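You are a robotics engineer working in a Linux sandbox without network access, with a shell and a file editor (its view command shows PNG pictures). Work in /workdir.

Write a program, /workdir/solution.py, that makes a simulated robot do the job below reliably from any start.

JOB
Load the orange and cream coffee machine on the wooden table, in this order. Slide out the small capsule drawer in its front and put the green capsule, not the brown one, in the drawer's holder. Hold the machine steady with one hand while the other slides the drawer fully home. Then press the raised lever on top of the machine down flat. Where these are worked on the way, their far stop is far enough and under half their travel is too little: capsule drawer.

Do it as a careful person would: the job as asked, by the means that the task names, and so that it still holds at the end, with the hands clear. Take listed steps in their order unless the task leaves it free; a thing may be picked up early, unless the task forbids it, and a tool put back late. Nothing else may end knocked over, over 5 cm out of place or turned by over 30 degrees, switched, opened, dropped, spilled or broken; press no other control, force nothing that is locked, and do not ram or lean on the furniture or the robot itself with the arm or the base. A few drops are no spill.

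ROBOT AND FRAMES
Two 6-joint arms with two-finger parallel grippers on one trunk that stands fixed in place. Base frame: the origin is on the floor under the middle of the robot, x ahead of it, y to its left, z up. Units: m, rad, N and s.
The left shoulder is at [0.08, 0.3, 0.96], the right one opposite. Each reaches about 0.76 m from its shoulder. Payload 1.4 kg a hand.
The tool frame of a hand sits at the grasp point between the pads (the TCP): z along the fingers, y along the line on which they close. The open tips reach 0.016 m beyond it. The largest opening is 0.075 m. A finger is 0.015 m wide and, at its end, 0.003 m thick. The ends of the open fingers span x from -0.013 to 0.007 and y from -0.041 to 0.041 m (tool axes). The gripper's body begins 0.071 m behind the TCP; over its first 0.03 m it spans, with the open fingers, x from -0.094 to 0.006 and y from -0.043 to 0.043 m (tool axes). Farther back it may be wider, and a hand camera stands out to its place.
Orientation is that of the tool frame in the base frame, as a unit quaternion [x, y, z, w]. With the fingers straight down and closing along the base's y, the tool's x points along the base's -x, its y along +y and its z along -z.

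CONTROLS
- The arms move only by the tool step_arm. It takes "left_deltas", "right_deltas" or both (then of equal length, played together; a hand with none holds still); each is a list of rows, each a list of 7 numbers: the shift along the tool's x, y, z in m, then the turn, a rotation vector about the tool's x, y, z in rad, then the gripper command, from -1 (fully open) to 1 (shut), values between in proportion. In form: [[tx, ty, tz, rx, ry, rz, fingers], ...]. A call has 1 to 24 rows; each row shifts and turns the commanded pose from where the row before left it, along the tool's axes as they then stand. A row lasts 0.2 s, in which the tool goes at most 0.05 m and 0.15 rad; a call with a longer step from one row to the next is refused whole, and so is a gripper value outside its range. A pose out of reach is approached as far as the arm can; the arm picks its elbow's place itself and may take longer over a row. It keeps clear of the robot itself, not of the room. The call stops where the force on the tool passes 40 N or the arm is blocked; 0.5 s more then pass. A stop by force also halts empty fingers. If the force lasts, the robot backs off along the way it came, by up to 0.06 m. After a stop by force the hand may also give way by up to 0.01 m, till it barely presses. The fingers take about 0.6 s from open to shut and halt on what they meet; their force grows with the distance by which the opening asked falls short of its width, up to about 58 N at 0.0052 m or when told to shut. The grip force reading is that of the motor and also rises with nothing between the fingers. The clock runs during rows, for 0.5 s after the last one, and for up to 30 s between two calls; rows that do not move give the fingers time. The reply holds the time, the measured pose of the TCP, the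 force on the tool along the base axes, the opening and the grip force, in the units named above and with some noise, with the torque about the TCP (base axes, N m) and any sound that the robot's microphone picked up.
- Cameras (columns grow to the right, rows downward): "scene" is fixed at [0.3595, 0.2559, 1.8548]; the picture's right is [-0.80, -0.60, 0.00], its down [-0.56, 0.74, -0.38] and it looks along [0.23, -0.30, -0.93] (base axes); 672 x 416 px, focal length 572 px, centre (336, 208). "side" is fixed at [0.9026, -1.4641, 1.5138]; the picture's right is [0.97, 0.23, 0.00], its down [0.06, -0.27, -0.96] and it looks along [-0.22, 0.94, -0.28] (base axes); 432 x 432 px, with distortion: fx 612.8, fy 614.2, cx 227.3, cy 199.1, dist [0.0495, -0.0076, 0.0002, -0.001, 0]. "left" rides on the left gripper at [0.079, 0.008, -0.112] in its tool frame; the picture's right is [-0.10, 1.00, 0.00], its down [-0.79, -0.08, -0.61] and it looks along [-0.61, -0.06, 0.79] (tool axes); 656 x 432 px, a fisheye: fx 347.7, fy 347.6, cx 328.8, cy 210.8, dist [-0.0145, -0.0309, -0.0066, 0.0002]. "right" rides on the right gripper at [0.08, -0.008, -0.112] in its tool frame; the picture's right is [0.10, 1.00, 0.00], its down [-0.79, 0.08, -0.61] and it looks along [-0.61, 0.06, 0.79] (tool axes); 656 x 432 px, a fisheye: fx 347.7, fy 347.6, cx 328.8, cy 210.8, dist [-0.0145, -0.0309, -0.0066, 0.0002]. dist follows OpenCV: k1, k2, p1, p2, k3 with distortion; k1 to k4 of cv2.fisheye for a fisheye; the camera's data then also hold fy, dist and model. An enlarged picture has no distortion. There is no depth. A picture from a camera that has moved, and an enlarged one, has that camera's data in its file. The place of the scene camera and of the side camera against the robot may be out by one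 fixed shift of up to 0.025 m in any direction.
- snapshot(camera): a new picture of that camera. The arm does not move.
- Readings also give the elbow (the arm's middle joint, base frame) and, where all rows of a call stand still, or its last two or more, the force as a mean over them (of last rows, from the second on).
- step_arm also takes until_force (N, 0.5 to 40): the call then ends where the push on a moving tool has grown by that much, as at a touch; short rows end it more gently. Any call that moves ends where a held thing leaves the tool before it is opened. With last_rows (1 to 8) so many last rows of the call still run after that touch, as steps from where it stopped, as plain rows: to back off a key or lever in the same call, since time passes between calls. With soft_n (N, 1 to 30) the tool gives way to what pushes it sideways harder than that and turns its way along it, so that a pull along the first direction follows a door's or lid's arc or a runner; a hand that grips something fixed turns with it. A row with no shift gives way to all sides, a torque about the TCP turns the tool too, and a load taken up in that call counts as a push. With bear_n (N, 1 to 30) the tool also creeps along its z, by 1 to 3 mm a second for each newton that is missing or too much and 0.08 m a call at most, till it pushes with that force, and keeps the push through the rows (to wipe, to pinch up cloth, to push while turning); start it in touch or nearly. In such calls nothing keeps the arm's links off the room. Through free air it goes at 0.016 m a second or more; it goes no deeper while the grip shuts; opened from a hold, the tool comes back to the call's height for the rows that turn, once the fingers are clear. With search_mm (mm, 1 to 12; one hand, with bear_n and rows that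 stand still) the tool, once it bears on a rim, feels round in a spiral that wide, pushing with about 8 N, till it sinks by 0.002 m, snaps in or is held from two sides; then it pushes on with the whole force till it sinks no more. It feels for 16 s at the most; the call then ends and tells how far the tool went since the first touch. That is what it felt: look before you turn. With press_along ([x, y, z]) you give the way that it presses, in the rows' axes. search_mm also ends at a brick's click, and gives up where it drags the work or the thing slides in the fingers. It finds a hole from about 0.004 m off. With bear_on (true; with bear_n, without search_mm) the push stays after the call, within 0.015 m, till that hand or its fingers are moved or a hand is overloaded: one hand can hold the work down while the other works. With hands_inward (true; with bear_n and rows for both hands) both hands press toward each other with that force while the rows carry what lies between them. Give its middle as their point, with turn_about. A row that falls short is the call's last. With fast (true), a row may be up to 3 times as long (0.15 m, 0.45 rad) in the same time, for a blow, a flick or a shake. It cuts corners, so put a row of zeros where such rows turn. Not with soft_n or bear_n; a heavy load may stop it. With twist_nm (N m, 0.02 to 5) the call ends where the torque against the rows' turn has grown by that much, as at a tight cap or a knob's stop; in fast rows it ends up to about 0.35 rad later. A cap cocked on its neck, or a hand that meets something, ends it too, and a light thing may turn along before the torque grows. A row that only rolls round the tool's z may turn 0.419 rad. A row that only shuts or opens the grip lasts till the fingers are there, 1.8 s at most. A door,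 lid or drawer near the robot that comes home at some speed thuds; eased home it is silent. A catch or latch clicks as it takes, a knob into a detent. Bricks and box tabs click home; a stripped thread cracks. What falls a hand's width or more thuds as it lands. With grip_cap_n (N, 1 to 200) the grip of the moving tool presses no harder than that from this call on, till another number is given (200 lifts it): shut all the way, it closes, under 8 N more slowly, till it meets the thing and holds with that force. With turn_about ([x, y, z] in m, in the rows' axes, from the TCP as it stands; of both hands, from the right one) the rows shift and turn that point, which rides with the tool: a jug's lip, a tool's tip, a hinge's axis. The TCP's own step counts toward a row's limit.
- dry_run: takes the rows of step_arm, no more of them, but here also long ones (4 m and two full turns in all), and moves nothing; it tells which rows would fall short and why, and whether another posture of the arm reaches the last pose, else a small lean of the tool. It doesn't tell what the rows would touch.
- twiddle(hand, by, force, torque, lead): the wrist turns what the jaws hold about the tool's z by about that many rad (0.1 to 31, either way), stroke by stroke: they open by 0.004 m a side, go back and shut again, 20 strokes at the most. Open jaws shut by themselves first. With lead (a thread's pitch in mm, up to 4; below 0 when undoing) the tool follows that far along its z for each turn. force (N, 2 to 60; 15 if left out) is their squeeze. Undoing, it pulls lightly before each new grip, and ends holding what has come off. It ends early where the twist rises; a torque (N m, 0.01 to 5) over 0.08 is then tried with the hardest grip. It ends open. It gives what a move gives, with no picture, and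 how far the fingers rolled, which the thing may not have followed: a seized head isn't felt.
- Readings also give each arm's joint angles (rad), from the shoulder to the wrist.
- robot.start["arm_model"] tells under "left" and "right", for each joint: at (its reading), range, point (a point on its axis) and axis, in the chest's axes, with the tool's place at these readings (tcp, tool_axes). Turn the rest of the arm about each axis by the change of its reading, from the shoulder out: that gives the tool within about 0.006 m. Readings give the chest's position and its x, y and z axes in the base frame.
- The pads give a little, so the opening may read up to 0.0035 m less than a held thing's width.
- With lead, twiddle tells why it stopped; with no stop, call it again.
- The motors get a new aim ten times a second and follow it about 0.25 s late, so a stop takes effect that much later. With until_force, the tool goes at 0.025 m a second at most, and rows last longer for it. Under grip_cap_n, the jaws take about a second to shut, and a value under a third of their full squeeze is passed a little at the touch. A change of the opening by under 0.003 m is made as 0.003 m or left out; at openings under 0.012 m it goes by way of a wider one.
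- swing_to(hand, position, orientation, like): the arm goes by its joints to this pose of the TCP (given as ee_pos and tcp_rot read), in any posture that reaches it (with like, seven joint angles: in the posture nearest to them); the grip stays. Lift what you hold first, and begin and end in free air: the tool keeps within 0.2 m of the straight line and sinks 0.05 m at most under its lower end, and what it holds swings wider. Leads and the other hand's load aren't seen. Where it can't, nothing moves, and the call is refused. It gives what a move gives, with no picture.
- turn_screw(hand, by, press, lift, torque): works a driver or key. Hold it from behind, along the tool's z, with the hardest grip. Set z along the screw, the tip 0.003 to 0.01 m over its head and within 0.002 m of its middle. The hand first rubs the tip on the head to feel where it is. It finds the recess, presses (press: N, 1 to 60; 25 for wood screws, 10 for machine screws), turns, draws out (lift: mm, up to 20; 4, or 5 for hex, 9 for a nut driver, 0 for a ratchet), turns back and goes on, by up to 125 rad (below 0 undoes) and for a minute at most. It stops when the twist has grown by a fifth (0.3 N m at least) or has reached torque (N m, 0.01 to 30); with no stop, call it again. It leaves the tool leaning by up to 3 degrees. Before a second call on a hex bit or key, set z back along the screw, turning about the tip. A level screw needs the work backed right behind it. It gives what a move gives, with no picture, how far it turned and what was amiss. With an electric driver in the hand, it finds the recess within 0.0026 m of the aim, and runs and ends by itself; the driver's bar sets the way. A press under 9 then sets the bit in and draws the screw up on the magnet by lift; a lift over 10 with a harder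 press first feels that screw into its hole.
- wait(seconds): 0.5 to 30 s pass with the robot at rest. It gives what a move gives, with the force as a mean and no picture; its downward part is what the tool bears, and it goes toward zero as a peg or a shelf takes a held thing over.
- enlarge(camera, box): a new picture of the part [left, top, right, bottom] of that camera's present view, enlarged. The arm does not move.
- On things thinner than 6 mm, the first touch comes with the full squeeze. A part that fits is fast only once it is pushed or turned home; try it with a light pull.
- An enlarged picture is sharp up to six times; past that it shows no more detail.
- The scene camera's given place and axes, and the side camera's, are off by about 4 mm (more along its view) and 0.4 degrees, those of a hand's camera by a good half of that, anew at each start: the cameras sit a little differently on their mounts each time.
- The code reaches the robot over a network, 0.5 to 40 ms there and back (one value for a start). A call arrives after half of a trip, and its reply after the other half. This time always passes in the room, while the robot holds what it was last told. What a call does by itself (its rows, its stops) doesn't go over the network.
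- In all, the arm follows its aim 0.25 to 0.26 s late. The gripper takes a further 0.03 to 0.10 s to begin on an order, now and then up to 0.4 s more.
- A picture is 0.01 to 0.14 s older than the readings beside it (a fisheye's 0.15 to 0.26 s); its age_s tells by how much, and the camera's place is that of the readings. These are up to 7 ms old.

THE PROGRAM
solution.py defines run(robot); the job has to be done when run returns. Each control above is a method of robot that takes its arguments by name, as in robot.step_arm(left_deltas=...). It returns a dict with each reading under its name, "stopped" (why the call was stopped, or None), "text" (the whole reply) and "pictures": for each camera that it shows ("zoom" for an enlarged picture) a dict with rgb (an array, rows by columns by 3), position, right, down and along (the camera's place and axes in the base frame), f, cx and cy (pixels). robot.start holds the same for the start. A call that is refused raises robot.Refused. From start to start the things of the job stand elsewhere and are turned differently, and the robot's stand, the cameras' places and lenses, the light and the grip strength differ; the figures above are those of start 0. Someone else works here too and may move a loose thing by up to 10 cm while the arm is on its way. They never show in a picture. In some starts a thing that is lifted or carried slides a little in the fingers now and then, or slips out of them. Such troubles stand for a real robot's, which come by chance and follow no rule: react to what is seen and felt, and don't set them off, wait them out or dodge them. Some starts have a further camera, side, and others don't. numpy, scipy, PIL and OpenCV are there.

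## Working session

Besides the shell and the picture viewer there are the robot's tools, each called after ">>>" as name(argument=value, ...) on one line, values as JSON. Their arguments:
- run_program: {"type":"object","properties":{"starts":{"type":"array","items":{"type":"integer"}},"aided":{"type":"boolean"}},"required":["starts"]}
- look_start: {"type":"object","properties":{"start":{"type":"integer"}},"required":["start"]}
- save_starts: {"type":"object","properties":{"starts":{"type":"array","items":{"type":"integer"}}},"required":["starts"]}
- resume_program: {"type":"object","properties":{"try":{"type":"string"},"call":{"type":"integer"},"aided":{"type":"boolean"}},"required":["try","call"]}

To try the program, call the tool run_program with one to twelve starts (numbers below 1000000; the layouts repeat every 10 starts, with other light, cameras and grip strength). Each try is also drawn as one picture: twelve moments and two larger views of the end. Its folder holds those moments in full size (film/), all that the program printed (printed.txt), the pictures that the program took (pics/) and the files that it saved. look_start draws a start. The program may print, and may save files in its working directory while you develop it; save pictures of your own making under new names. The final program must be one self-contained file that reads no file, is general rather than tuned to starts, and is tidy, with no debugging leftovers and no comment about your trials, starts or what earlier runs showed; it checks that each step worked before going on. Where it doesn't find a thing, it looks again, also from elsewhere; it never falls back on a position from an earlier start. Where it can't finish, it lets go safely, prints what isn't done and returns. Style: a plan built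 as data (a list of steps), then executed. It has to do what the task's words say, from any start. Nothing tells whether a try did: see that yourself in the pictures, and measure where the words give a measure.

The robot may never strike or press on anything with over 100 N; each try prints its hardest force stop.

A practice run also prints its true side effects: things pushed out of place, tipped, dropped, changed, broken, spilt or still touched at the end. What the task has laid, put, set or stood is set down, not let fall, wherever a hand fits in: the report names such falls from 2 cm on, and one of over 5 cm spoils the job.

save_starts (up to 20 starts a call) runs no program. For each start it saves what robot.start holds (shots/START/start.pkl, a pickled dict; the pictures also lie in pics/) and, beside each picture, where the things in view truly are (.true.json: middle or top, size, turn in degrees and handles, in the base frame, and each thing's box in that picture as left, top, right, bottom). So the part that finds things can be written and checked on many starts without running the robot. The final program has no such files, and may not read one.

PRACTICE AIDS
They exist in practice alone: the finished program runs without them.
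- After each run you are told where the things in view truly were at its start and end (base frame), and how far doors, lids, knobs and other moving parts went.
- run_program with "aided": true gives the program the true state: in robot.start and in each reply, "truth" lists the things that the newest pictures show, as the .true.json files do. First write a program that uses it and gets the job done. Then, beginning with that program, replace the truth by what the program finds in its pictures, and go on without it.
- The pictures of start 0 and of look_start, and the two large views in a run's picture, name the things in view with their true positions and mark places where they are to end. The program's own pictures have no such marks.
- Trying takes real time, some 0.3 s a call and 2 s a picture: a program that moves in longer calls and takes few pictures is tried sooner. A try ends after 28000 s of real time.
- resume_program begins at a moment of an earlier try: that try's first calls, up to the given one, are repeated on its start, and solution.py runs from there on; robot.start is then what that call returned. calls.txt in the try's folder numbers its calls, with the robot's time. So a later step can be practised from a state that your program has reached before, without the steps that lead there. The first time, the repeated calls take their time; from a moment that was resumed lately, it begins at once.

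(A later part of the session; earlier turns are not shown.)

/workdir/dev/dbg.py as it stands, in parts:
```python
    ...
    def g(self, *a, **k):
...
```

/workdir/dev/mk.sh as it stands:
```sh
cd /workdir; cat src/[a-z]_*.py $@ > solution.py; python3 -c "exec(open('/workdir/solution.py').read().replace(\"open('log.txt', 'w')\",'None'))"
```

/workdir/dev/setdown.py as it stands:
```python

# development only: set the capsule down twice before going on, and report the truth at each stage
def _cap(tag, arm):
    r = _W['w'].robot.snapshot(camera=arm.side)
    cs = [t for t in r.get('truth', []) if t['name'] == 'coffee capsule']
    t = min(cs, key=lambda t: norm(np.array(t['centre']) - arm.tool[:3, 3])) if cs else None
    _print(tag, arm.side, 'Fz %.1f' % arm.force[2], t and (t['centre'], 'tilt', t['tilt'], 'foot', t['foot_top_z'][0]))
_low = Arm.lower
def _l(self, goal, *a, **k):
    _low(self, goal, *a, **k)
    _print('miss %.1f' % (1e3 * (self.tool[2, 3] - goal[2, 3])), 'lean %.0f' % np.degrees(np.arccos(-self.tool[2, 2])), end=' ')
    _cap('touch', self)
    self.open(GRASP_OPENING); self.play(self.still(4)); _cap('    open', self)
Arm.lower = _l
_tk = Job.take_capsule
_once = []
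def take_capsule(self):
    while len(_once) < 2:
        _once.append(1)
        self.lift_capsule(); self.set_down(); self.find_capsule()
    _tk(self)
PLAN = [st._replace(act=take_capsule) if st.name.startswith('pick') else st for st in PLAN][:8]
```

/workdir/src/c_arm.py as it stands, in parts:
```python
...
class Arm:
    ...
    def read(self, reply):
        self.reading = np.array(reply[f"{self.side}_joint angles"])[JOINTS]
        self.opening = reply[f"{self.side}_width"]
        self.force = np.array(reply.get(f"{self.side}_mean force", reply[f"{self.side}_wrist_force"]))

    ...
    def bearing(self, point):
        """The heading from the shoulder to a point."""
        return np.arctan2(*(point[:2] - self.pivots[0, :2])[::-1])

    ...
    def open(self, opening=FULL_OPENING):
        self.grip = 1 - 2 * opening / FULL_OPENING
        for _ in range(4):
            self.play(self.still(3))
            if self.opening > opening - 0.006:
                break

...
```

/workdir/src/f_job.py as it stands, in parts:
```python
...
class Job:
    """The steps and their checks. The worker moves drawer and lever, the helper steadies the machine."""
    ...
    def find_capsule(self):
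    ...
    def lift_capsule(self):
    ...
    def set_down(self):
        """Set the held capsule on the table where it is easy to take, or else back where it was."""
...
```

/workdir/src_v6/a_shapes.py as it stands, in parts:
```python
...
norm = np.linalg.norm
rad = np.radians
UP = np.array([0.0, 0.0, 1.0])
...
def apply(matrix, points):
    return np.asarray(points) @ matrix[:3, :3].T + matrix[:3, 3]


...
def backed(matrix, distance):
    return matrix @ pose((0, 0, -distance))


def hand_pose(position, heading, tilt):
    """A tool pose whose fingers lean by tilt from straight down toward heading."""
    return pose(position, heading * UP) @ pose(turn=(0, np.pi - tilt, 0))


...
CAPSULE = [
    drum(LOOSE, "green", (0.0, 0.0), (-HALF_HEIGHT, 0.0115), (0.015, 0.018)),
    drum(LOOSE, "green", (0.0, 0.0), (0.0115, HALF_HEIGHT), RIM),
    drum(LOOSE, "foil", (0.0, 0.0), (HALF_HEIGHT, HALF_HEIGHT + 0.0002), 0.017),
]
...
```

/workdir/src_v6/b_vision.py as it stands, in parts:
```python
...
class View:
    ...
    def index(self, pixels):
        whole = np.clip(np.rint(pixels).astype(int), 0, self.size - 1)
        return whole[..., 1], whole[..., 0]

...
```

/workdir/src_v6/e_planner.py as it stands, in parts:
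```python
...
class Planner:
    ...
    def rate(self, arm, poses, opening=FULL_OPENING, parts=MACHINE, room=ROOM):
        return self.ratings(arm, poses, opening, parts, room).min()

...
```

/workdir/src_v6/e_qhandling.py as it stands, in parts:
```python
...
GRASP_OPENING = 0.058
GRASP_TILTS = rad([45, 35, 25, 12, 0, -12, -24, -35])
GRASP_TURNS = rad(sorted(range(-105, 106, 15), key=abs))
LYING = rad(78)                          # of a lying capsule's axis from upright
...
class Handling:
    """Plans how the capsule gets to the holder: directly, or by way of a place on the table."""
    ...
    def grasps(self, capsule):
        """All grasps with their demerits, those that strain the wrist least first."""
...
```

>>> run_program(starts=[3010,3121,3232,3343,3454,3565], aided=true)

```text
start 3010: the program ran to its end; ended at 197 s after 138 calls; force stops 0; side effects: none; picture: runs/057_start3010/film.png
truly, at the start (base frame, m): capsule drawer middle [0.576, 0.042, 0.924], slid to 0.0 (shut 0.0, open 0.072); coffee capsule middle [0.506, -0.181, 0.764], turned -28.0 degrees; capsule holder top [0.599, 0.037, 0.924], turned -103.0 degrees; capsule coffee machine middle [0.687, 0.017, 0.871], turned -103.0 degrees; piercing lever middle [0.66, 0.023, 1.079], turned to 54.3 degrees (shut 0.0, open 55.0); crumb of crust middle [0.428, 0.244, 0.753], turned -46.0 degrees; crumb of crust middle [0.405, 0.228, 0.751], turned 22.0 degrees; crumb of crust middle [0.45, 0.224, 0.752], turned -113.0 degrees; crumb of crust middle [0.475, 0.24, 0.752], turned 180.0 degrees; coffee capsule middle [0.5, -0.24, 0.764], turned -180.0 degrees; napkin middle [0.477, 0.387, 0.751], its own corners [[0.62, 0.525, 0.751], [0.36, 0.532, 0.753], [0.345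, 0.266, 0.751], [0.605, 0.259, 0.752]], 100% lying open; short coffee button middle [0.606, 0.075, 0.995], slid to -0.0 (shut 0.0, open 0.002); mandarin middle [0.708, 0.27, 0.779], turned 180.0 degrees; fruit bowl middle [0.75, 0.27, 0.779], turned -180.0 degrees; long coffee button middle [0.588, -0.001, 0.995], slid to -0.0 (shut 0.0, open 0.002); mandarin middle [0.763, 0.242, 0.778], turned 180.0 degrees
truly, at the end (base frame, m): capsule drawer middle [0.506, 0.057, 0.924], slid to 0.0711 (shut 0.0, open 0.072); coffee capsule middle [0.529, 0.055, 0.939], turned 20.0 degrees; capsule holder top [0.529, 0.052, 0.924], turned -103.0 degrees; capsule coffee machine middle [0.687, 0.016, 0.871], turned -103.0 degrees; piercing lever middle [0.66, 0.022, 1.079], turned to 54.4 degrees (shut 0.0, open 55.0); short coffee button middle [0.605, 0.075, 0.995], slid to -0.0 (shut 0.0, open 0.002); long coffee button middle [0.588, -0.002, 0.995], slid to -0.0 (shut 0.0, open 0.002); coffee capsule middle [0.5, -0.24, 0.764], turned -180.0 degrees; napkin middle [0.477, 0.387, 0.751], its own corners [[0.62, 0.525, 0.751], [0.36, 0.532, 0.753], [0.345, 0.266, 0.751], [0.605, 0.259, 0.752]], 100% lying open; mandarin middle [0.708, 0.27, 0.779], turned 180.0 degrees
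truly, parts that move: capsule drawer slides from 0 (shut) to 72 (open) mm: 0 at the start, 0 to 71.1 on the way, 71.1 at the end; piercing lever turns from 0 (shut) to 55 (open) degrees: 54.3 at the start, 54.3 to 54.4 on the way, 54.4 at the end; short coffee button slides from 0 (shut) to 2 (open) mm: -0 at the start, -0 to -0 on the way, -0 at the end; long coffee button slides from 0 (shut) to 2 (open) mm: -0 at the start, -0 to -0 on the way, -0 at the end
miss -5.4 lean 45 touch left Fz 0.0 ([0.392, -0.179, 0.765], 'tilt', 1, 'foot', 0.75)
    open left Fz 0.1 ([0.393, -0.179, 0.765], 'tilt', 0, 'foot', 0.75)
miss -7.7 lean 46 touch left Fz 0.8 ([0.395, -0.085, 0.765], 'tilt', 0, 'foot', 0.75)
    open left Fz 0.3 ([0.395, -0.085, 0.765], 'tilt', 0, 'foot', 0.75)
#134 Done: the capsule is in, the drawer is home and the lever is flat.

start 3121: the program ran to its end; ended at 197 s after 134 calls; force stops 0; side effects: none; picture: runs/057_start3121/film.png
truly, at the start (base frame, m): capsule drawer middle [0.56, -0.018, 0.924], slid to 0.0001 (shut 0.0, open 0.072); coffee capsule middle [0.419, -0.075, 0.764], turned -150.0 degrees; capsule holder top [0.582, -0.009, 0.924], turned -69.0 degrees; capsule coffee machine middle [0.667, 0.023, 0.871], turned -69.0 degrees; piercing lever middle [0.641, 0.013, 1.079], turned to 54.3 degrees (shut 0.0, open 55.0); coffee capsule middle [0.4, -0.24, 0.764], turned -180.0 degrees; crumb of crust middle [0.375, 0.24, 0.752], turned 180.0 degrees; crumb of crust middle [0.328, 0.244, 0.753], turned -46.0 degrees; crumb of crust middle [0.35, 0.224, 0.752], turned -113.0 degrees; napkin middle [0.377, 0.387, 0.751], its own corners [[0.52, 0.525, 0.751], [0.26, 0.532, 0.753], [0.245, 0.266, 0.751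], [0.505, 0.259, 0.752]], 100% lying open; crumb of crust middle [0.305, 0.228, 0.751], turned 22.0 degrees; mandarin middle [0.608, 0.27, 0.779], turned 180.0 degrees; fruit bowl middle [0.65, 0.27, 0.779], turned -180.0 degrees; mandarin middle [0.663, 0.242, 0.778], turned 180.0 degrees; mandarin middle [0.672, 0.299, 0.779], turned -179.0 degrees; baguette middle [0.65, 0.48, 0.776], turned 180.0 degrees
truly, at the end (base frame, m): capsule drawer middle [0.495, -0.042, 0.924], slid to 0.0694 (shut 0.0, open 0.072); coffee capsule middle [0.513, -0.036, 0.939], turned 178.0 degrees; capsule holder top [0.517, -0.034, 0.924], turned -69.0 degrees; capsule coffee machine middle [0.667, 0.023, 0.871], turned -69.0 degrees; piercing lever middle [0.641, 0.013, 1.079], turned to 54.4 degrees (shut 0.0, open 55.0); long coffee button middle [0.594, -0.047, 0.995], slid to -0.0 (shut 0.0, open 0.002); short coffee button middle [0.567, 0.026, 0.995], slid to -0.0 (shut 0.0, open 0.002); napkin middle [0.377, 0.387, 0.751], its own corners [[0.52, 0.525, 0.751], [0.26, 0.532, 0.753], [0.245, 0.266, 0.751], [0.505, 0.259, 0.752]], 100% lying open; crumb of crust middle [0.328, 0.244, 0.753], turned -46.0 degrees; crumb of crust middle [0.375, 0.24, 0.752], turned 180.0 degrees; crumb of crust middle [0.305, 0.228, 0.751], turned 22.0 degrees; crumb of crust middle [0.35, 0.224, 0.752], turned -113.0 degrees; coffee capsule middle [0.4, -0.24, 0.764], turned -180.0 degrees; mandarin middle [0.608, 0.27, 0.779], turned 180.0 degrees; baguette middle [0.65, 0.48, 0.776], turned 180.0 degrees; fruit bowl middle [0.65, 0.27, 0.779], turned -180.0 degrees
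truly, parts that move: capsule drawer slides from 0 (shut) to 72 (open) mm: 0.1 at the start, 0 to 69.5 on the way, 69.4 at the end; piercing lever turns from 0 (shut) to 55 (open) degrees: 54.3 at the start, 54.3 to 54.4 on the way, 54.4 at the end; long coffee button slides from 0 (shut) to 2 (open) mm: -0 at the start, -0 to -0 on the way, -0 at the end; short coffee button slides from 0 (shut) to 2 (open) mm: -0 at the start, -0 to -0 on the way, -0 at the end; radio tuning knob turns from 0 (shut) to 270 (open) degrees: 0 at the start, 0 to 0 on the way, 0 at the end; radio volume knob turns from 0 (shut) to 270 (open) degrees: 0 at the start, 0 to 0 on the way, 0 at the end
miss 5.2 lean 47 touch right Fz 0.0 ([0.379, 0.13, 0.765], 'tilt', 0, 'foot', 0.75)
    open right Fz 0.7 ([0.379, 0.13, 0.765], 'tilt', 0, 'foot', 0.75)
miss 5.2 lean 48 touch right Fz 0.8 ([0.319, 0.108, 0.765], 'tilt', 0, 'foot', 0.75)
    open right Fz 0.6 ([0.319, 0.108, 0.765], 'tilt', 0, 'foot', 0.75)
#130 Done: the capsule is in, the drawer is home and the lever is flat.

start 3232: the program ran to its end; ended at 206 s after 143 calls; force stops 0; side effects: none; picture: runs/057_start3232/film.png
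truly, at the start (base frame, m): capsule drawer middle [0.488, 0.03, 0.924], slid to 0.0001 (shut 0.0, open 0.072); coffee capsule middle [0.355, -0.065, 0.764], turned -158.0 degrees; capsule holder top [0.511, 0.03, 0.924], turned -90.0 degrees; capsule coffee machine middle [0.602, 0.03, 0.871], turned -90.0 degrees; piercing lever middle [0.575, 0.03, 1.079], turned to 54.4 degrees (shut 0.0, open 55.0); coffee capsule middle [0.35, -0.24, 0.764], turned -180.0 degrees; crumb of crust middle [0.325, 0.24, 0.752], turned 180.0 degrees; napkin middle [0.327, 0.387, 0.751], its own corners [[0.47, 0.525, 0.751], [0.21, 0.532, 0.753], [0.195, 0.266, 0.751], [0.455, 0.259, 0.752]], 100% lying open; crumb of crust middle [0.3, 0.224, 0.752], turned -113.0 degrees; crumb of crust middle [0.278, 0.244, 0.753], turned -46.0 degrees; mandarin middle [0.558, 0.27, 0.779], turned 180.0 degrees; crumb of crust middle [0.255, 0.228, 0.751], turned 22.0 degrees; fruit bowl middle [0.6, 0.27, 0.779], turned -180.0 degrees; mandarin middle [0.613, 0.242, 0.778], turned 180.0 degrees; mandarin middle [0.622, 0.299, 0.779], turned -179.0 degrees; short coffee button middle [0.51, 0.069, 0.995], slid to -0.0 (shut 0.0, open 0.002)
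truly, at the end (base frame, m): capsule drawer middle [0.418, 0.03, 0.924], slid to 0.0697 (shut 0.0, open 0.072); coffee capsule middle [0.441, 0.026, 0.939], turned -171.0 degrees; capsule holder top [0.442, 0.03, 0.924], turned -90.0 degrees; capsule coffee machine middle [0.602, 0.03, 0.871], turned -90.0 degrees; piercing lever middle [0.575, 0.03, 1.079], turned to 54.4 degrees (shut 0.0, open 55.0); short coffee button middle [0.51, 0.069, 0.995], slid to -0.0 (shut 0.0, open 0.002); long coffee button middle [0.51, -0.009, 0.995], slid to -0.0 (shut 0.0, open 0.002); coffee capsule middle [0.35, -0.24, 0.764], turned -180.0 degrees; crumb of crust middle [0.3, 0.224, 0.752], turned -113.0 degrees; crumb of crust middle [0.255, 0.228, 0.751], turned 22.0 degrees; crumb of crust middle [0.325, 0.24, 0.752], turned 180.0 degrees; crumb of crust middle [0.278, 0.244, 0.753], turned -46.0 degrees; mandarin middle [0.558, 0.27, 0.779], turned 180.0 degrees; napkin middle [0.327, 0.387, 0.751], its own corners [[0.47, 0.525, 0.751], [0.21, 0.532, 0.753], [0.195, 0.266, 0.751], [0.455, 0.259, 0.752]], 100% lying open; mandarin middle [0.613, 0.242, 0.778], turned 180.0 degrees
truly, parts that move: capsule drawer slides from 0 (shut) to 72 (open) mm: 0.1 at the start, 0 to 69.7 on the way, 69.7 at the end; piercing lever turns from 0 (shut) to 55 (open) degrees: 54.4 at the start, 54.4 to 54.4 on the way, 54.4 at the end; short coffee button slides from 0 (shut) to 2 (open) mm: -0 at the start, -0 to -0 on the way, -0 at the end; long coffee button slides from 0 (shut) to 2 (open) mm: -0 at the start, -0 to -0 on the way, -0 at the end
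miss -5.9 lean 47 touch right Fz 3.3 ([0.41, -0.219, 0.766], 'tilt', 1, 'foot', 0.751)
    open right Fz -0.5 ([0.41, -0.218, 0.765], 'tilt', 0, 'foot', 0.75)
miss -6.2 lean 36 touch right Fz -0.9 ([0.375, -0.157, 0.765], 'tilt', 0, 'foot', 0.75)
    open right Fz -0.6 ([0.375, -0.157, 0.765], 'tilt', 0, 'foot', 0.75)
#139 Done: the capsule is in, the drawer is home and the lever is flat.

start 3343: the program ran to its end; ended at 198 s after 136 calls; force stops 0; side effects: none; picture: runs/057_start3343/film.png
truly, at the start (base frame, m): capsule drawer middle [0.59, -0.011, 0.924], slid to 0.0001 (shut 0.0, open 0.072); coffee capsule middle [0.447, 0.048, 0.764], turned -90.0 degrees; capsule holder top [0.613, -0.013, 0.924], turned -95.0 degrees; capsule coffee machine middle [0.704, -0.021, 0.871], turned -95.0 degrees; piercing lever middle [0.676, -0.019, 1.079], turned to 54.3 degrees (shut 0.0, open 55.0); coffee capsule middle [0.396, -0.028, 0.764], turned 135.0 degrees; long coffee button middle [0.608, -0.052, 0.995], slid to -0.0 (shut 0.0, open 0.002); tea towel middle [0.572, -0.573, 1.037], its own corners [[0.661, -0.478, 0.911], [0.473, -0.657, 0.913], [0.491, -0.667, 0.918], [0.67, -0.483, 0.921]], 6% lying open; short coffee button middle [0.615, 0.026, 0.995], slid to -0.0 (shut 0.0, open 0.002); capsule coffee machine plug middle [0.807, -0.31, 0.771], turned 134.0 degrees
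truly, at the end (base frame, m): capsule drawer middle [0.518, -0.004, 0.924], slid to 0.072 (shut 0.0, open 0.072); coffee capsule middle [0.538, -0.003, 0.939], turned -9.0 degrees; capsule holder top [0.542, -0.006, 0.924], turned -95.0 degrees; capsule coffee machine middle [0.704, -0.021, 0.871], turned -95.0 degrees; piercing lever middle [0.676, -0.019, 1.079], turned to 54.4 degrees (shut 0.0, open 55.0); short coffee button middle [0.615, 0.026, 0.995], slid to -0.0 (shut 0.0, open 0.002); long coffee button middle [0.608, -0.052, 0.995], slid to -0.0 (shut 0.0, open 0.002); coffee capsule middle [0.396, -0.028, 0.764], turned 135.0 degrees
truly, parts that move: capsule drawer slides from 0 (shut) to 72 (open) mm: 0.1 at the start, 0 to 72 on the way, 72 at the end; piercing lever turns from 0 (shut) to 55 (open) degrees: 54.3 at the start, 54.3 to 54.4 on the way, 54.4 at the end; long coffee button slides from 0 (shut) to 2 (open) mm: -0 at the start, -0 to -0 on the way, -0 at the end; short coffee button slides from 0 (shut) to 2 (open) mm: -0 at the start, -0 to -0 on the way, -0 at the end; radio tuning knob turns from 0 (shut) to 270 (open) degrees: 0 at the start, 0 to 0 on the way, 0 at the end
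miss -6.5 lean 46 touch left Fz -0.2 ([0.471, 0.202, 0.765], 'tilt', 0, 'foot', 0.75)
    open left Fz -0.8 ([0.471, 0.202, 0.765], 'tilt', 0, 'foot', 0.75)
miss 2.2 lean 46 touch right Fz 0.6 ([0.345, 0.077, 0.765], 'tilt', 0, 'foot', 0.75)
    open right Fz 0.7 ([0.345, 0.077, 0.765], 'tilt', 0, 'foot', 0.75)
#132 Done: the capsule is in, the drawer is home and the lever is flat.

start 3454: the program ran to its end; ended at 201 s after 132 calls; force stops 0; side effects: none; picture: runs/057_start3454/film.png
truly, at the start (base frame, m): capsule drawer middle [0.521, -0.111, 0.924], slid to 0.0001 (shut 0.0, open 0.072); coffee capsule middle [0.397, -0.132, 0.764], turned -99.0 degrees; capsule holder top [0.539, -0.097, 0.924], turned -52.0 degrees; capsule coffee machine middle [0.611, -0.041, 0.871], turned -52.0 degrees; piercing lever middle [0.589, -0.058, 1.079], turned to 54.3 degrees (shut 0.0, open 55.0); coffee capsule middle [0.4, -0.24, 0.764], turned -180.0 degrees; crumb of crust middle [0.375, 0.24, 0.752], turned 180.0 degrees; crumb of crust middle [0.328, 0.244, 0.753], turned -46.0 degrees; crumb of crust middle [0.35, 0.224, 0.752], turned -113.0 degrees; napkin middle [0.377, 0.387, 0.751], its own corners [[0.52, 0.525, 0.751], [0.26, 0.532, 0.753], [0.245, 0.266, 0.751], [0.505, 0.259, 0.752]], 100% lying open; crumb of crust middle [0.305, 0.228, 0.751], turned 22.0 degrees; mandarin middle [0.608, 0.27, 0.779], turned 180.0 degrees; long coffee button middle [0.562, -0.128, 0.995], slid to -0.0 (shut 0.0, open 0.002); fruit bowl middle [0.65, 0.27, 0.779], turned -180.0 degrees; short coffee button middle [0.514, -0.067, 0.995], slid to -0.0 (shut 0.0, open 0.002); mandarin middle [0.663, 0.242, 0.778], turned 180.0 degrees
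truly, at the end (base frame, m): capsule drawer middle [0.466, -0.154, 0.924], slid to 0.0695 (shut 0.0, open 0.072); coffee capsule middle [0.486, -0.14, 0.939], turned -39.0 degrees; capsule holder top [0.485, -0.14, 0.924], turned -52.0 degrees; capsule coffee machine middle [0.611, -0.041, 0.871], turned -52.0 degrees; piercing lever middle [0.589, -0.058, 1.079], turned to 54.4 degrees (shut 0.0, open 55.0); long coffee button middle [0.562, -0.129, 0.995], slid to -0.0 (shut 0.0, open 0.002); short coffee button middle [0.514, -0.067, 0.995], slid to -0.0 (shut 0.0, open 0.002); coffee capsule middle [0.4, -0.24, 0.764], turned -180.0 degrees; napkin middle [0.377, 0.387, 0.751], its own corners [[0.52, 0.525, 0.751], [0.26, 0.532, 0.753], [0.245, 0.266, 0.751], [0.505, 0.259, 0.752]], 100% lying open; crumb of crust middle [0.328, 0.244, 0.753], turned -46.0 degrees; crumb of crust middle [0.305, 0.228, 0.751], turned 22.0 degrees; crumb of crust middle [0.375, 0.24, 0.752], turned 180.0 degrees; crumb of crust middle [0.35, 0.224, 0.752], turned -113.0 degrees; mandarin middle [0.608, 0.27, 0.779], turned 180.0 degrees; baguette middle [0.65, 0.48, 0.776], turned 180.0 degrees; fruit bowl middle [0.65, 0.27, 0.779], turned -180.0 degrees
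truly, parts that move: capsule drawer slides from 0 (shut) to 72 (open) mm: 0.1 at the start, 0 to 69.5 on the way, 69.5 at the end; piercing lever turns from 0 (shut) to 55 (open) degrees: 54.3 at the start, 54.3 to 54.4 on the way, 54.4 at the end; long coffee button slides from 0 (shut) to 2 (open) mm: -0 at the start, -0 to -0 on the way, -0 at the end; short coffee button slides from 0 (shut) to 2 (open) mm: -0 at the start, -0 to -0 on the way, -0 at the end
miss -8.2 lean 46 touch right Fz 1.3 ([0.33, 0.104, 0.765], 'tilt', 1, 'foot', 0.75)
    open right Fz 0.9 ([0.33, 0.104, 0.765], 'tilt', 0, 'foot', 0.75)
miss -5.0 lean 46 touch right Fz 0.7 ([0.363, 0.173, 0.765], 'tilt', 0, 'foot', 0.75)
    open right Fz 0.6 ([0.363, 0.173, 0.765], 'tilt', 0, 'foot', 0.75)
#128 Done: the capsule is in, the drawer is home and the lever is flat.

start 3565: the program ran to its end; ended at 197 s after 132 calls; force stops 0; side effects: none; picture: runs/057_start3565/film.png
truly, at the start (base frame, m): capsule drawer middle [0.537, 0.102, 0.924], slid to 0.0001 (shut 0.0, open 0.072); coffee capsule middle [0.385, -0.022, 0.764], turned -61.0 degrees; capsule holder top [0.56, 0.105, 0.924], turned -83.0 degrees; capsule coffee machine middle [0.65, 0.116, 0.871], turned -83.0 degrees; piercing lever middle [0.623, 0.113, 1.079], turned to 54.4 degrees (shut 0.0, open 55.0); crumb of crust middle [0.375, 0.34, 0.752], turned 180.0 degrees; crumb of crust middle [0.35, 0.324, 0.752], turned -113.0 degrees; crumb of crust middle [0.328, 0.344, 0.753], turned -46.0 degrees; crumb of crust middle [0.305, 0.328, 0.751], turned 22.0 degrees; coffee capsule middle [0.4, -0.14, 0.764], turned -180.0 degrees; napkin middle [0.377, 0.487, 0.751], its own corners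 [[0.52, 0.625, 0.751], [0.26, 0.632, 0.753], [0.245, 0.366, 0.751], [0.505, 0.359, 0.752]], 100% lying open; short coffee button middle [0.553, 0.143, 0.995], slid to -0.0 (shut 0.0, open 0.002); mandarin middle [0.608, 0.37, 0.779], turned 180.0 degrees; fruit bowl middle [0.65, 0.37, 0.779], turned -180.0 degrees; mandarin middle [0.663, 0.342, 0.778], turned 180.0 degrees; long coffee button middle [0.563, 0.066, 0.995], slid to -0.0 (shut 0.0, open 0.002)
truly, at the end (base frame, m): capsule drawer middle [0.468, 0.092, 0.924], slid to 0.0691 (shut 0.0, open 0.072); coffee capsule middle [0.487, 0.095, 0.939], turned -9.0 degrees; capsule holder top [0.492, 0.096, 0.924], turned -83.0 degrees; capsule coffee machine middle [0.65, 0.116, 0.871], turned -83.0 degrees; piercing lever middle [0.623, 0.113, 1.079], turned to 54.4 degrees (shut 0.0, open 55.0); long coffee button middle [0.563, 0.066, 0.995], slid to -0.0 (shut 0.0, open 0.002); short coffee button middle [0.553, 0.143, 0.995], slid to -0.0 (shut 0.0, open 0.002); coffee capsule middle [0.4, -0.14, 0.764], turned -180.0 degrees; crumb of crust middle [0.35, 0.324, 0.752], turned -113.0 degrees; crumb of crust middle [0.305, 0.328, 0.751], turned 22.0 degrees; crumb of crust middle [0.375, 0.34, 0.752], turned 180.0 degrees; crumb of crust middle [0.328, 0.344, 0.753], turned -46.0 degrees
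truly, parts that move: capsule drawer slides from 0 (shut) to 72 (open) mm: 0.1 at the start, 0 to 69.1 on the way, 69.1 at the end; piercing lever turns from 0 (shut) to 55 (open) degrees: 54.4 at the start, 54.4 to 54.4 on the way, 54.4 at the end; short coffee button slides from 0 (shut) to 2 (open) mm: -0 at the start, -0 to -0 on the way, -0 at the end; long coffee button slides from 0 (shut) to 2 (open) mm: -0 at the start, -0 to -0 on the way, -0 at the end; radio tuning knob turns from 0 (shut) to 270 (open) degrees: 0 at the start, 0 to 0 on the way, 0 at the end
miss -3.4 lean 47 touch left Fz -0.9 ([0.348, -0.11, 0.765], 'tilt', 0, 'foot', 0.75)
    open left Fz -0.1 ([0.348, -0.11, 0.765], 'tilt', 0, 'foot', 0.75)
miss -7.2 lean 46 touch left Fz -1.6 ([0.406, 0.269, 0.765], 'tilt', 0, 'foot', 0.75)
    open left Fz -1.9 ([0.406, 0.269, 0.765], 'tilt', 0, 'foot', 0.75)
#128 Done: the capsule is in, the drawer is home and the lever is flat.
```

```bash
cd /workdir && python3 - <<'EOF'
s=open('dev/setdown.py').read()
head=s[:s.index('_tk = Job.take_capsule')]
open('dev/setdown2.py','w').write(head+'''
_tk = Job.take_capsule
_once = []
_TILTS = GRASP_TILTS
_choose = Handling.choose
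def _forced(self, tilts, lie):
    def choose(h, capsule):
        opts = [(d, g) for d, g in h.grasps(capsule) if min(abs(np.degrees(g.tilt) - t) for t in tilts) < 1 and h.rate(capsule, g) > 0.4]
        return opts[0][1] if opts else _choose(h, capsule)
    Handling.choose = choose
    try: self.lift_capsule()
    finally: Handling.choose = _choose
    if lie:
        _sd = Handling.setting_down
        def sd(h, arm, in_hand):
            for tilt in _TILTS[::-1]:
                axis = (hand_pose((0, 0, 0), 0.0, tilt) @ in_hand)[:3, 2]
                if abs(np.arctan2(norm(axis[:2]), axis[2]) - LYING) < rad(12):
                    for turn, place in itertools.product(GRASP_TURNS, h.places):
                        tool = hand_pose((0, 0, 0), arm.bearing(place) + turn, tilt)
                        corners = apply(tool @ in_hand, np.vstack([part.corners for part in CAPSULE]))
                        tool[:3, 3] = place + 0.002 * UP - (*corners.mean(0)[:2], corners[:, 2].min())
                        if h.planner.rate(arm, [tool, backed(tool, 0.06)], GRASP_OPENING) > 0.4:
                            return 0, tool
            return _sd(h, arm, in_hand)
        Handling.setting_down = sd
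        try: self.set_down()
        finally: Handling.setting_down = _sd
    else: self.set_down()
    self.find_capsule()
def take_capsule(self):
    if not _once:
        _once.append(1)
        _forced(self, (12, 0), False)
        _forced(self, (45,), True)
    _tk(self)
PLAN = [st._replace(act=take_capsule) if st.name.startswith('pick') else st for st in PLAN][:8]
''')
EOF
sh dev/mk.sh dev/dbg.py dev/setdown2.py
```

```text
(no output)
```

>>> run_program(starts=[3010,3676,3787,3898,3909,3343], aided=true)

```text
start 3010: the program ran to its end; ended at 428 s after 246 calls; force stops 0; side effects: none; picture: runs/058_start3010/film.png
truly, at the start (base frame, m): capsule drawer middle [0.576, 0.042, 0.924], slid to 0.0 (shut 0.0, open 0.072); coffee capsule middle [0.506, -0.181, 0.764], turned -28.0 degrees; capsule holder top [0.599, 0.037, 0.924], turned -103.0 degrees; capsule coffee machine middle [0.687, 0.017, 0.871], turned -103.0 degrees; piercing lever middle [0.66, 0.023, 1.079], turned to 54.3 degrees (shut 0.0, open 55.0); crumb of crust middle [0.428, 0.244, 0.753], turned -46.0 degrees; crumb of crust middle [0.405, 0.228, 0.751], turned 22.0 degrees; crumb of crust middle [0.45, 0.224, 0.752], turned -113.0 degrees; crumb of crust middle [0.475, 0.24, 0.752], turned 180.0 degrees; coffee capsule middle [0.5, -0.24, 0.764], turned -180.0 degrees; napkin middle [0.477, 0.387, 0.751], its own corners [[0.62, 0.525, 0.751], [0.36, 0.532, 0.753], [0.345, 0.266, 0.751], [0.605, 0.259, 0.752]], 100% lying open; short coffee button middle [0.606, 0.075, 0.995], slid to -0.0 (shut 0.0, open 0.002); mandarin middle [0.708, 0.27, 0.779], turned 180.0 degrees; fruit bowl middle [0.75, 0.27, 0.779], turned -180.0 degrees; long coffee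 button middle [0.588, -0.001, 0.995], slid to -0.0 (shut 0.0, open 0.002); mandarin middle [0.763, 0.242, 0.778], turned 180.0 degrees
truly, at the end (base frame, m): capsule drawer middle [0.507, 0.054, 0.924], slid to 0.07 (shut 0.0, open 0.072); coffee capsule middle [0.411, 0.165, 0.766], turned -36.0 degrees; capsule holder top [0.53, 0.049, 0.924], turned -102.0 degrees; capsule coffee machine middle [0.687, 0.015, 0.871], turned -102.0 degrees; piercing lever middle [0.66, 0.021, 1.079], turned to 54.4 degrees (shut 0.0, open 55.0); napkin middle [0.477, 0.387, 0.751], its own corners [[0.62, 0.525, 0.751], [0.36, 0.532, 0.753], [0.345, 0.266, 0.751], [0.605, 0.259, 0.752]], 100% lying open; crumb of crust middle [0.428, 0.244, 0.753], turned -46.0 degrees; crumb of crust middle [0.405, 0.228, 0.751], turned 22.0 degrees; crumb of crust middle [0.45, 0.224, 0.752], turned -113.0 degrees; crumb of crust middle [0.475, 0.24, 0.752], turned 180.0 degrees; coffee capsule middle [0.5, -0.24, 0.764], turned -180.0 degrees; short coffee button middle [0.604, 0.073, 0.995], slid to -0.0 (shut 0.0, open 0.002)
truly, parts that move: capsule drawer slides from 0 (shut) to 72 (open) mm: 0 at the start, 0 to 70 on the way, 70 at the end; piercing lever turns from 0 (shut) to 55 (open) degrees: 54.3 at the start, 54.3 to 54.4 on the way, 54.4 at the end; short coffee button slides from 0 (shut) to 2 (open) mm: -0 at the start, -0 to -0 on the way, -0 at the end; long coffee button slides from 0 (shut) to 2 (open) mm: -0 at the start, -0 to -0 on the way, -0 at the end
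miss -10.9 lean 12 touch right Fz 0.5 ([0.395, -0.134, 0.765], 'tilt', 3, 'foot', 0.749)
    open right Fz -0.2 ([0.395, -0.134, 0.765], 'tilt', 0, 'foot', 0.75)
miss -25.9 lean 35 touch left Fz -0.3 ([0.417, 0.164, 0.768], 'tilt', 81, 'foot', 0.746)
    open left Fz 0.1 ([0.411, 0.165, 0.766], 'tilt', 78, 'foot', 0.738)
#113 Could not pick up the green capsule: there is no room to take the capsule.
#131 Could not pick up the green capsule: there is no room to take the capsule.
#149 Could not pick up the green capsule: there is no room to take the capsule.
#167 Could not pick up the green capsule: there is no room to take the capsule.
#183 Could not pick up the green capsule: there is no room to take the capsule.
#201 Could not pick up the green capsule: there is no room to take the capsule.
#219 Could not pick up the green capsule: there is no room to take the capsule.
#237 Could not pick up the green capsule: there is no room to take the capsule.
#242 Not done: pick up the green capsule; put the capsule in the holder

start 3676: the program ran to its end; ended at 345 s after 227 calls; force stops 0; side effects: none; picture: runs/058_start3676/film.png
truly, at the start (base frame, m): capsule drawer middle [0.528, -0.011, 0.924], slid to 0.0001 (shut 0.0, open 0.072); coffee capsule middle [0.459, -0.163, 0.764], turned -139.0 degrees; capsule holder top [0.551, -0.003, 0.924], turned -72.0 degrees; capsule coffee machine middle [0.637, 0.025, 0.871], turned -72.0 degrees; piercing lever middle [0.611, 0.016, 1.079], turned to 54.3 degrees (shut 0.0, open 55.0); coffee capsule middle [0.45, -0.24, 0.764], turned -180.0 degrees; crumb of crust middle [0.378, 0.244, 0.753], turned -46.0 degrees; crumb of crust middle [0.425, 0.24, 0.752], turned 180.0 degrees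; crumb of crust middle [0.4, 0.224, 0.752], turned -113.0 degrees; crumb of crust middle [0.355, 0.228, 0.751], turned 22.0 degrees; napkin middle [0.427, 0.387, 0.751], its own corners [[0.57, 0.525, 0.751], [0.31, 0.532, 0.753], [0.295, 0.266, 0.751], [0.555, 0.259, 0.752]], 100% lying open; mandarin middle [0.658, 0.27, 0.779], turned 180.0 degrees; short coffee button middle [0.537, 0.033, 0.995], slid to -0.0 (shut 0.0, open 0.002); fruit bowl middle [0.7, 0.27, 0.779], turned -180.0 degrees; long coffee button middle [0.561, -0.041, 0.995], slid to -0.0 (shut 0.0, open 0.002); mandarin middle [0.713, 0.242, 0.778], turned 180.0 degrees
truly, at the end (base frame, m): capsule drawer middle [0.463, -0.032, 0.924], slid to 0.0689 (shut 0.0, open 0.072); coffee capsule middle [0.381, -0.204, 0.766], turned 175.0 degrees; capsule holder top [0.485, -0.024, 0.924], turned -72.0 degrees; capsule coffee machine middle [0.637, 0.025, 0.871], turned -72.0 degrees; piercing lever middle [0.611, 0.016, 1.079], turned to 54.4 degrees (shut 0.0, open 55.0); napkin middle [0.427, 0.387, 0.751], its own corners [[0.57, 0.525, 0.751], [0.31, 0.532, 0.753], [0.295, 0.266, 0.751], [0.555, 0.259, 0.752]], 100% lying open; crumb of crust middle [0.378, 0.244, 0.753], turned -46.0 degrees; crumb of crust middle [0.355, 0.228, 0.751], turned 22.0 degrees; crumb of crust middle [0.4, 0.224, 0.752], turned -113.0 degrees; crumb of crust middle [0.425, 0.24, 0.752], turned 180.0 degrees; coffee capsule middle [0.461, -0.237, 0.765], turned -179.0 degrees; short coffee button middle [0.537, 0.033, 0.995], slid to -0.0 (shut 0.0, open 0.002); long coffee button middle [0.561, -0.041, 0.995], slid to -0.0 (shut 0.0, open 0.002); mandarin middle [0.658, 0.27, 0.779], turned 180.0 degrees
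truly, parts that move: capsule drawer slides from 0 (shut) to 72 (open) mm: 0.1 at the start, 0 to 68.9 on the way, 68.9 at the end; piercing lever turns from 0 (shut) to 55 (open) degrees: 54.3 at the start, 54.3 to 54.4 on the way, 54.4 at the end; short coffee button slides from 0 (shut) to 2 (open) mm: -0 at the start, -0 to -0 on the way, -0 at the end; long coffee button slides from 0 (shut) to 2 (open) mm: -0 at the start, -0 to -0 on the way, -0 at the end
miss -4.9 lean 12 touch right Fz -0.3 ([0.345, 0.098, 0.765], 'tilt', 1, 'foot', 0.75)
    open right Fz -0.1 ([0.345, 0.098, 0.765], 'tilt', 0, 'foot', 0.75)
miss -11.4 lean 36 touch right Fz -0.2 ([0.385, -0.203, 0.766], 'tilt', 78, 'foot', 0.739)
    open right Fz 0.4 ([0.381, -0.204, 0.766], 'tilt', 78, 'foot', 0.737)
#106 Could not pick up the green capsule: there is no room to take the capsule.
#122 Could not pick up the green capsule: there is no room to take the capsule.
#138 Could not pick up the green capsule: there is no room to take the capsule.
#154 Could not pick up the green capsule: there is no room to take the capsule.
#170 Could not pick up the green capsule: there is no room to take the capsule.
#186 Could not pick up the green capsule: there is no room to take the capsule.
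#202 Could not pick up the green capsule: there is no room to take the capsule.
#218 Could not pick up the green capsule: there is no room to take the capsule.
#223 Not done: pick up the green capsule; put the capsule in the holder

start 3787: the program ran to its end; ended at 207 s after 142 calls; force stops 0; side effects: none; picture: runs/058_start3787/film.png
truly, at the start (base frame, m): capsule drawer middle [0.506, 0.04, 0.924], slid to 0.0 (shut 0.0, open 0.072); coffee capsule middle [0.381, -0.09, 0.764], turned -112.0 degrees; capsule holder top [0.528, 0.032, 0.924], turned -109.0 degrees; capsule coffee machine middle [0.614, 0.003, 0.871], turned -109.0 degrees; piercing lever middle [0.588, 0.012, 1.079], turned to 54.3 degrees (shut 0.0, open 55.0); coffee capsule middle [0.4, -0.24, 0.764], turned -180.0 degrees; crumb of crust middle [0.375, 0.24, 0.752], turned 180.0 degrees; napkin middle [0.377, 0.387, 0.751], its own corners [[0.52, 0.525, 0.751], [0.26, 0.532, 0.753], [0.245, 0.266, 0.751], [0.505, 0.259, 0.752]], 100% lying open; crumb of crust middle [0.328, 0.244, 0.753], turned -46.0 degrees; crumb of crust middle [0.35, 0.224, 0.752], turned -113.0 degrees; crumb of crust middle [0.305, 0.228, 0.751], turned 22.0 degrees; mandarin middle [0.608, 0.27, 0.779], turned 180.0 degrees; fruit bowl middle [0.65, 0.27, 0.779], turned -180.0 degrees; mandarin middle [0.663, 0.242, 0.778], turned 180.0 degrees; mandarin middle [0.672, 0.299, 0.779], turned -179.0 degrees; short coffee button middle [0.539, 0.07, 0.995], slid to -0.0 (shut 0.0, open 0.002)
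truly, at the end (base frame, m): capsule drawer middle [0.438, 0.063, 0.924], slid to 0.072 (shut 0.0, open 0.072); coffee capsule middle [0.465, 0.054, 0.939], turned -60.0 degrees; capsule holder top [0.46, 0.056, 0.924], turned -109.0 degrees; capsule coffee machine middle [0.614, 0.003, 0.871], turned -109.0 degrees; piercing lever middle [0.588, 0.012, 1.079], turned to 54.4 degrees (shut 0.0, open 55.0); long coffee button middle [0.514, -0.004, 0.995], slid to -0.0 (shut 0.0, open 0.002); short coffee button middle [0.539, 0.07, 0.995], slid to -0.0 (shut 0.0, open 0.002); coffee capsule middle [0.4, -0.24, 0.764], turned -180.0 degrees; napkin middle [0.377, 0.387, 0.751], its own corners [[0.52, 0.525, 0.751], [0.26, 0.532, 0.753], [0.245, 0.266, 0.751], [0.505, 0.259, 0.752]], 100% lying open; mandarin middle [0.608, 0.27, 0.779], turned 180.0 degrees; mandarin middle [0.663, 0.242, 0.778], turned 180.0 degrees; fruit bowl middle [0.65, 0.27, 0.779], turned -180.0 degrees
truly, parts that move: capsule drawer slides from 0 (shut) to 72 (open) mm: 0 at the start, 0 to 72 on the way, 72 at the end; piercing lever turns from 0 (shut) to 55 (open) degrees: 54.3 at the start, 54.3 to 54.4 on the way, 54.4 at the end; short coffee button slides from 0 (shut) to 2 (open) mm: -0 at the start, -0 to -0 on the way, -0 at the end; long coffee button slides from 0 (shut) to 2 (open) mm: -0 at the start, -0 to -0 on the way, -0 at the end; radio tuning knob turns from 0 (shut) to 270 (open) degrees: 0 at the start, 0 to 0 on the way, 0 at the end
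miss 8.7 lean 13 touch left Fz -2.0 ([0.296, -0.086, 0.765], 'tilt', 0, 'foot', 0.75)
    open left Fz -0.6 ([0.296, -0.086, 0.765], 'tilt', 0, 'foot', 0.75)
miss 2.9 lean 24 touch left Fz 2.0 ([0.362, -0.082, 0.766], 'tilt', 78, 'foot', 0.736)
    open left Fz 1.2 ([0.362, -0.082, 0.766], 'tilt', 78, 'foot', 0.736)
#138 Done: the capsule is in, the drawer is home and the lever is flat.

start 3898: the program ran to its end; ended at 129 s after 97 calls; force stops 0; side effects: none; picture: runs/058_start3898/film.png
truly, at the start (base frame, m): capsule drawer middle [0.552, -0.026, 0.924], slid to 0.0001 (shut 0.0, open 0.072); coffee capsule middle [0.404, -0.208, 0.764], turned 95.0 degrees; capsule holder top [0.572, -0.039, 0.924], turned -124.0 degrees; capsule coffee machine middle [0.647, -0.09, 0.871], turned -124.0 degrees; piercing lever middle [0.624, -0.075, 1.079], turned to 54.3 degrees (shut 0.0, open 55.0); coffee capsule middle [0.4, -0.29, 0.764], turned -180.0 degrees; napkin middle [0.377, 0.337, 0.751], its own corners [[0.52, 0.475, 0.751], [0.26, 0.482, 0.753], [0.245, 0.216, 0.751], [0.505, 0.209, 0.752]], 100% lying open; crumb of crust middle [0.375, 0.19, 0.752], turned 180.0 degrees; crumb of crust middle [0.328, 0.194, 0.753], turned -46.0 degrees; crumb of crust middle [0.35, 0.174, 0.752], turned -113.0 degrees; crumb of crust middle [0.305, 0.178, 0.751], turned 22.0 degrees; mandarin middle [0.608, 0.22, 0.779], turned 180.0 degrees; fruit bowl middle [0.65, 0.22, 0.779], turned -180.0 degrees; mandarin middle [0.672, 0.249, 0.779], turned -179.0 degrees; long coffee button middle [0.548, -0.07, 0.995], slid to -0.0 (shut 0.0, open 0.002); baguette middle [0.65, 0.43, 0.776], turned 180.0 degrees
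truly, at the end (base frame, m): capsule drawer middle [0.494, 0.014, 0.924], slid to 0.0707 (shut 0.0, open 0.072); coffee capsule middle [0.511, 0.003, 0.939], turned 118.0 degrees; capsule holder top [0.514, 0.001, 0.924], turned -124.0 degrees; capsule coffee machine middle [0.647, -0.09, 0.871], turned -124.0 degrees; piercing lever middle [0.624, -0.075, 1.079], turned to 54.4 degrees (shut 0.0, open 55.0); short coffee button middle [0.592, -0.006, 0.995], slid to -0.0 (shut 0.0, open 0.002); long coffee button middle [0.548, -0.07, 0.995], slid to -0.0 (shut 0.0, open 0.002); coffee capsule middle [0.4, -0.29, 0.764], turned -180.0 degrees; crumb of crust middle [0.35, 0.174, 0.752], turned -113.0 degrees; crumb of crust middle [0.375, 0.19, 0.752], turned 180.0 degrees; crumb of crust middle [0.328, 0.194, 0.753], turned -46.0 degrees; crumb of crust middle [0.305, 0.178, 0.751], turned 22.0 degrees; mandarin middle [0.608, 0.22, 0.779], turned 180.0 degrees; napkin middle [0.377, 0.337, 0.751], its own corners [[0.52, 0.475, 0.751], [0.26, 0.482, 0.753], [0.245, 0.216, 0.751], [0.505, 0.209, 0.752]], 100% lying open; mandarin middle [0.663, 0.192, 0.778], turned 180.0 degrees; fruit bowl middle [0.65, 0.22, 0.779], turned -180.0 degrees
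truly, parts that move: capsule drawer slides from 0 (shut) to 72 (open) mm: 0.1 at the start, 0 to 70.7 on the way, 70.7 at the end; piercing lever turns from 0 (shut) to 55 (open) degrees: 54.3 at the start, 54.3 to 54.4 on the way, 54.4 at the end; long coffee button slides from 0 (shut) to 2 (open) mm: -0 at the start, -0 to -0 on the way, -0 at the end; short coffee button slides from 0 (shut) to 2 (open) mm: -0 at the start, -0 to -0 on the way, -0 at the end
#53 Could not pick up the green capsule: the capsule is not seen where it was.
#97 Done: the capsule is in, the drawer is home and the lever is flat.

start 3909: the program ran to its end; ended at 213 s after 145 calls; force stops 0; side effects: none; picture: runs/058_start3909/film.png
truly, at the start (base frame, m): capsule drawer middle [0.517, 0.012, 0.924], slid to 0.0001 (shut 0.0, open 0.072); coffee capsule middle [0.385, -0.064, 0.764], turned -62.0 degrees; capsule holder top [0.54, 0.006, 0.924], turned -105.0 degrees; capsule coffee machine middle [0.627, -0.018, 0.871], turned -105.0 degrees; piercing lever middle [0.6, -0.01, 1.079], turned to 54.3 degrees (shut 0.0, open 55.0); coffee capsule middle [0.4, -0.24, 0.764], turned -180.0 degrees; crumb of crust middle [0.375, 0.24, 0.752], turned 180.0 degrees; napkin middle [0.377, 0.387, 0.751], its own corners [[0.52, 0.525, 0.751], [0.26, 0.532, 0.753], [0.245, 0.266, 0.751], [0.505, 0.259, 0.752]], 100% lying open; crumb of crust middle [0.328, 0.244, 0.753], turned -46.0 degrees; crumb of crust middle [0.35, 0.224, 0.752], turned -113.0 degrees; crumb of crust middle [0.305, 0.228, 0.751], turned 22.0 degrees; mandarin middle [0.608, 0.27, 0.779], turned 180.0 degrees; fruit bowl middle [0.65, 0.27, 0.779], turned -180.0 degrees; mandarin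 middle [0.663, 0.242, 0.778], turned 180.0 degrees; mandarin middle [0.672, 0.299, 0.779], turned -179.0 degrees; long coffee button middle [0.528, -0.031, 0.995], slid to -0.0 (shut 0.0, open 0.002)
truly, at the end (base frame, m): capsule drawer middle [0.447, 0.031, 0.924], slid to 0.072 (shut 0.0, open 0.072); coffee capsule middle [0.472, 0.025, 0.939], turned 84.0 degrees; capsule holder top [0.47, 0.025, 0.924], turned -105.0 degrees; capsule coffee machine middle [0.627, -0.018, 0.871], turned -105.0 degrees; piercing lever middle [0.6, -0.01, 1.079], turned to 54.4 degrees (shut 0.0, open 55.0); long coffee button middle [0.528, -0.031, 0.995], slid to -0.0 (shut 0.0, open 0.002); short coffee button middle [0.548, 0.044, 0.995], slid to -0.0 (shut 0.0, open 0.002); coffee capsule middle [0.4, -0.24, 0.764], turned -180.0 degrees; crumb of crust middle [0.35, 0.224, 0.752], turned -113.0 degrees; crumb of crust middle [0.328, 0.244, 0.753], turned -46.0 degrees; crumb of crust middle [0.375, 0.24, 0.752], turned 180.0 degrees; napkin middle [0.377, 0.387, 0.751], its own corners [[0.52, 0.525, 0.751], [0.26, 0.532, 0.753], [0.245, 0.266, 0.751], [0.505, 0.259, 0.752]], 100% lying open; mandarin middle [0.608, 0.27, 0.779], turned 180.0 degrees; mandarin middle [0.663, 0.242, 0.778], turned 180.0 degrees
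truly, parts that move: capsule drawer slides from 0 (shut) to 72 (open) mm: 0.1 at the start, 0 to 72 on the way, 72 at the end; piercing lever turns from 0 (shut) to 55 (open) degrees: 54.3 at the start, 54.3 to 54.4 on the way, 54.4 at the end; long coffee button slides from 0 (shut) to 2 (open) mm: -0 at the start, -0 to -0 on the way, -0 at the end; short coffee button slides from 0 (shut) to 2 (open) mm: -0 at the start, -0 to -0 on the way, -0 at the end
miss -2.5 lean 0 touch right Fz -0.8 ([0.386, -0.151, 0.765], 'tilt', 0, 'foot', 0.75)
    open right Fz -0.1 ([0.385, -0.152, 0.765], 'tilt', 0, 'foot', 0.75)
miss -6.2 lean 36 touch left Fz -0.3 ([0.32, 0.213, 0.766], 'tilt', 78, 'foot', 0.742)
    open left Fz 0.3 ([0.318, 0.213, 0.766], 'tilt', 78, 'foot', 0.744)
#100 Could not pick up the green capsule: there is no room to take the capsule.
#141 Done: the capsule is in, the drawer is home and the lever is flat.

start 3343: the program ran to its end; ended at 245 s after 156 calls; force stops 0; side effects: none; picture: runs/058_start3343/film.png
truly, at the start (base frame, m): capsule drawer middle [0.59, -0.011, 0.924], slid to 0.0001 (shut 0.0, open 0.072); coffee capsule middle [0.447, 0.048, 0.764], turned -90.0 degrees; capsule holder top [0.613, -0.013, 0.924], turned -95.0 degrees; capsule coffee machine middle [0.704, -0.021, 0.871], turned -95.0 degrees; piercing lever middle [0.676, -0.019, 1.079], turned to 54.3 degrees (shut 0.0, open 55.0); coffee capsule middle [0.396, -0.028, 0.764], turned 135.0 degrees; long coffee button middle [0.608, -0.052, 0.995], slid to -0.0 (shut 0.0, open 0.002); tea towel middle [0.572, -0.573, 1.037], its own corners [[0.661, -0.478, 0.911], [0.473, -0.657, 0.913], [0.491, -0.667, 0.918], [0.67, -0.483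, 0.921]], 6% lying open; short coffee button middle [0.615, 0.026, 0.995], slid to -0.0 (shut 0.0, open 0.002); capsule coffee machine plug middle [0.807, -0.31, 0.771], turned 134.0 degrees
truly, at the end (base frame, m): capsule drawer middle [0.518, -0.005, 0.924], slid to 0.072 (shut 0.0, open 0.072); coffee capsule middle [0.542, -0.006, 0.939], turned -121.0 degrees; capsule holder top [0.542, -0.007, 0.924], turned -95.0 degrees; capsule coffee machine middle [0.703, -0.022, 0.871], turned -95.0 degrees; piercing lever middle [0.676, -0.019, 1.079], turned to 54.4 degrees (shut 0.0, open 55.0); long coffee button middle [0.608, -0.052, 0.995], slid to -0.0 (shut 0.0, open 0.002); short coffee button middle [0.615, 0.026, 0.995], slid to -0.0 (shut 0.0, open 0.002); coffee capsule middle [0.396, -0.028, 0.764], turned 135.0 degrees; tea towel middle [0.572, -0.573, 1.037], its own corners [[0.661, -0.478, 0.911], [0.473, -0.657, 0.913], [0.491, -0.667, 0.918], [0.67, -0.483, 0.921]], 6% lying open
truly, parts that move: capsule drawer slides from 0 (shut) to 72 (open) mm: 0.1 at the start, 0 to 72 on the way, 72 at the end; piercing lever turns from 0 (shut) to 55 (open) degrees: 54.3 at the start, 54.3 to 54.4 on the way, 54.4 at the end; long coffee button slides from 0 (shut) to 2 (open) mm: -0 at the start, -0 to -0 on the way, -0 at the end; short coffee button slides from 0 (shut) to 2 (open) mm: -0 at the start, -0 to -0 on the way, -0 at the end; radio tuning knob turns from 0 (shut) to 270 (open) degrees: 0 at the start, 0 to 0 on the way, 0 at the end
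miss -7.3 lean 47 touch left Fz -1.1 ([0.477, 0.199, 0.765], 'tilt', 0, 'foot', 0.75)
    open left Fz -0.1 ([0.477, 0.199, 0.765], 'tilt', 0, 'foot', 0.75)
miss -3.9 lean 35 touch right Fz 1.0 ([0.465, -0.108, 0.767], 'tilt', 78, 'foot', 0.739)
    open right Fz 0.5 ([0.465, -0.109, 0.766], 'tilt', 78, 'foot', 0.738)
#105 Could not pick up the green capsule: there is no room to take the capsule.
#152 Done: the capsule is in, the drawer is home and the lever is flat.
```

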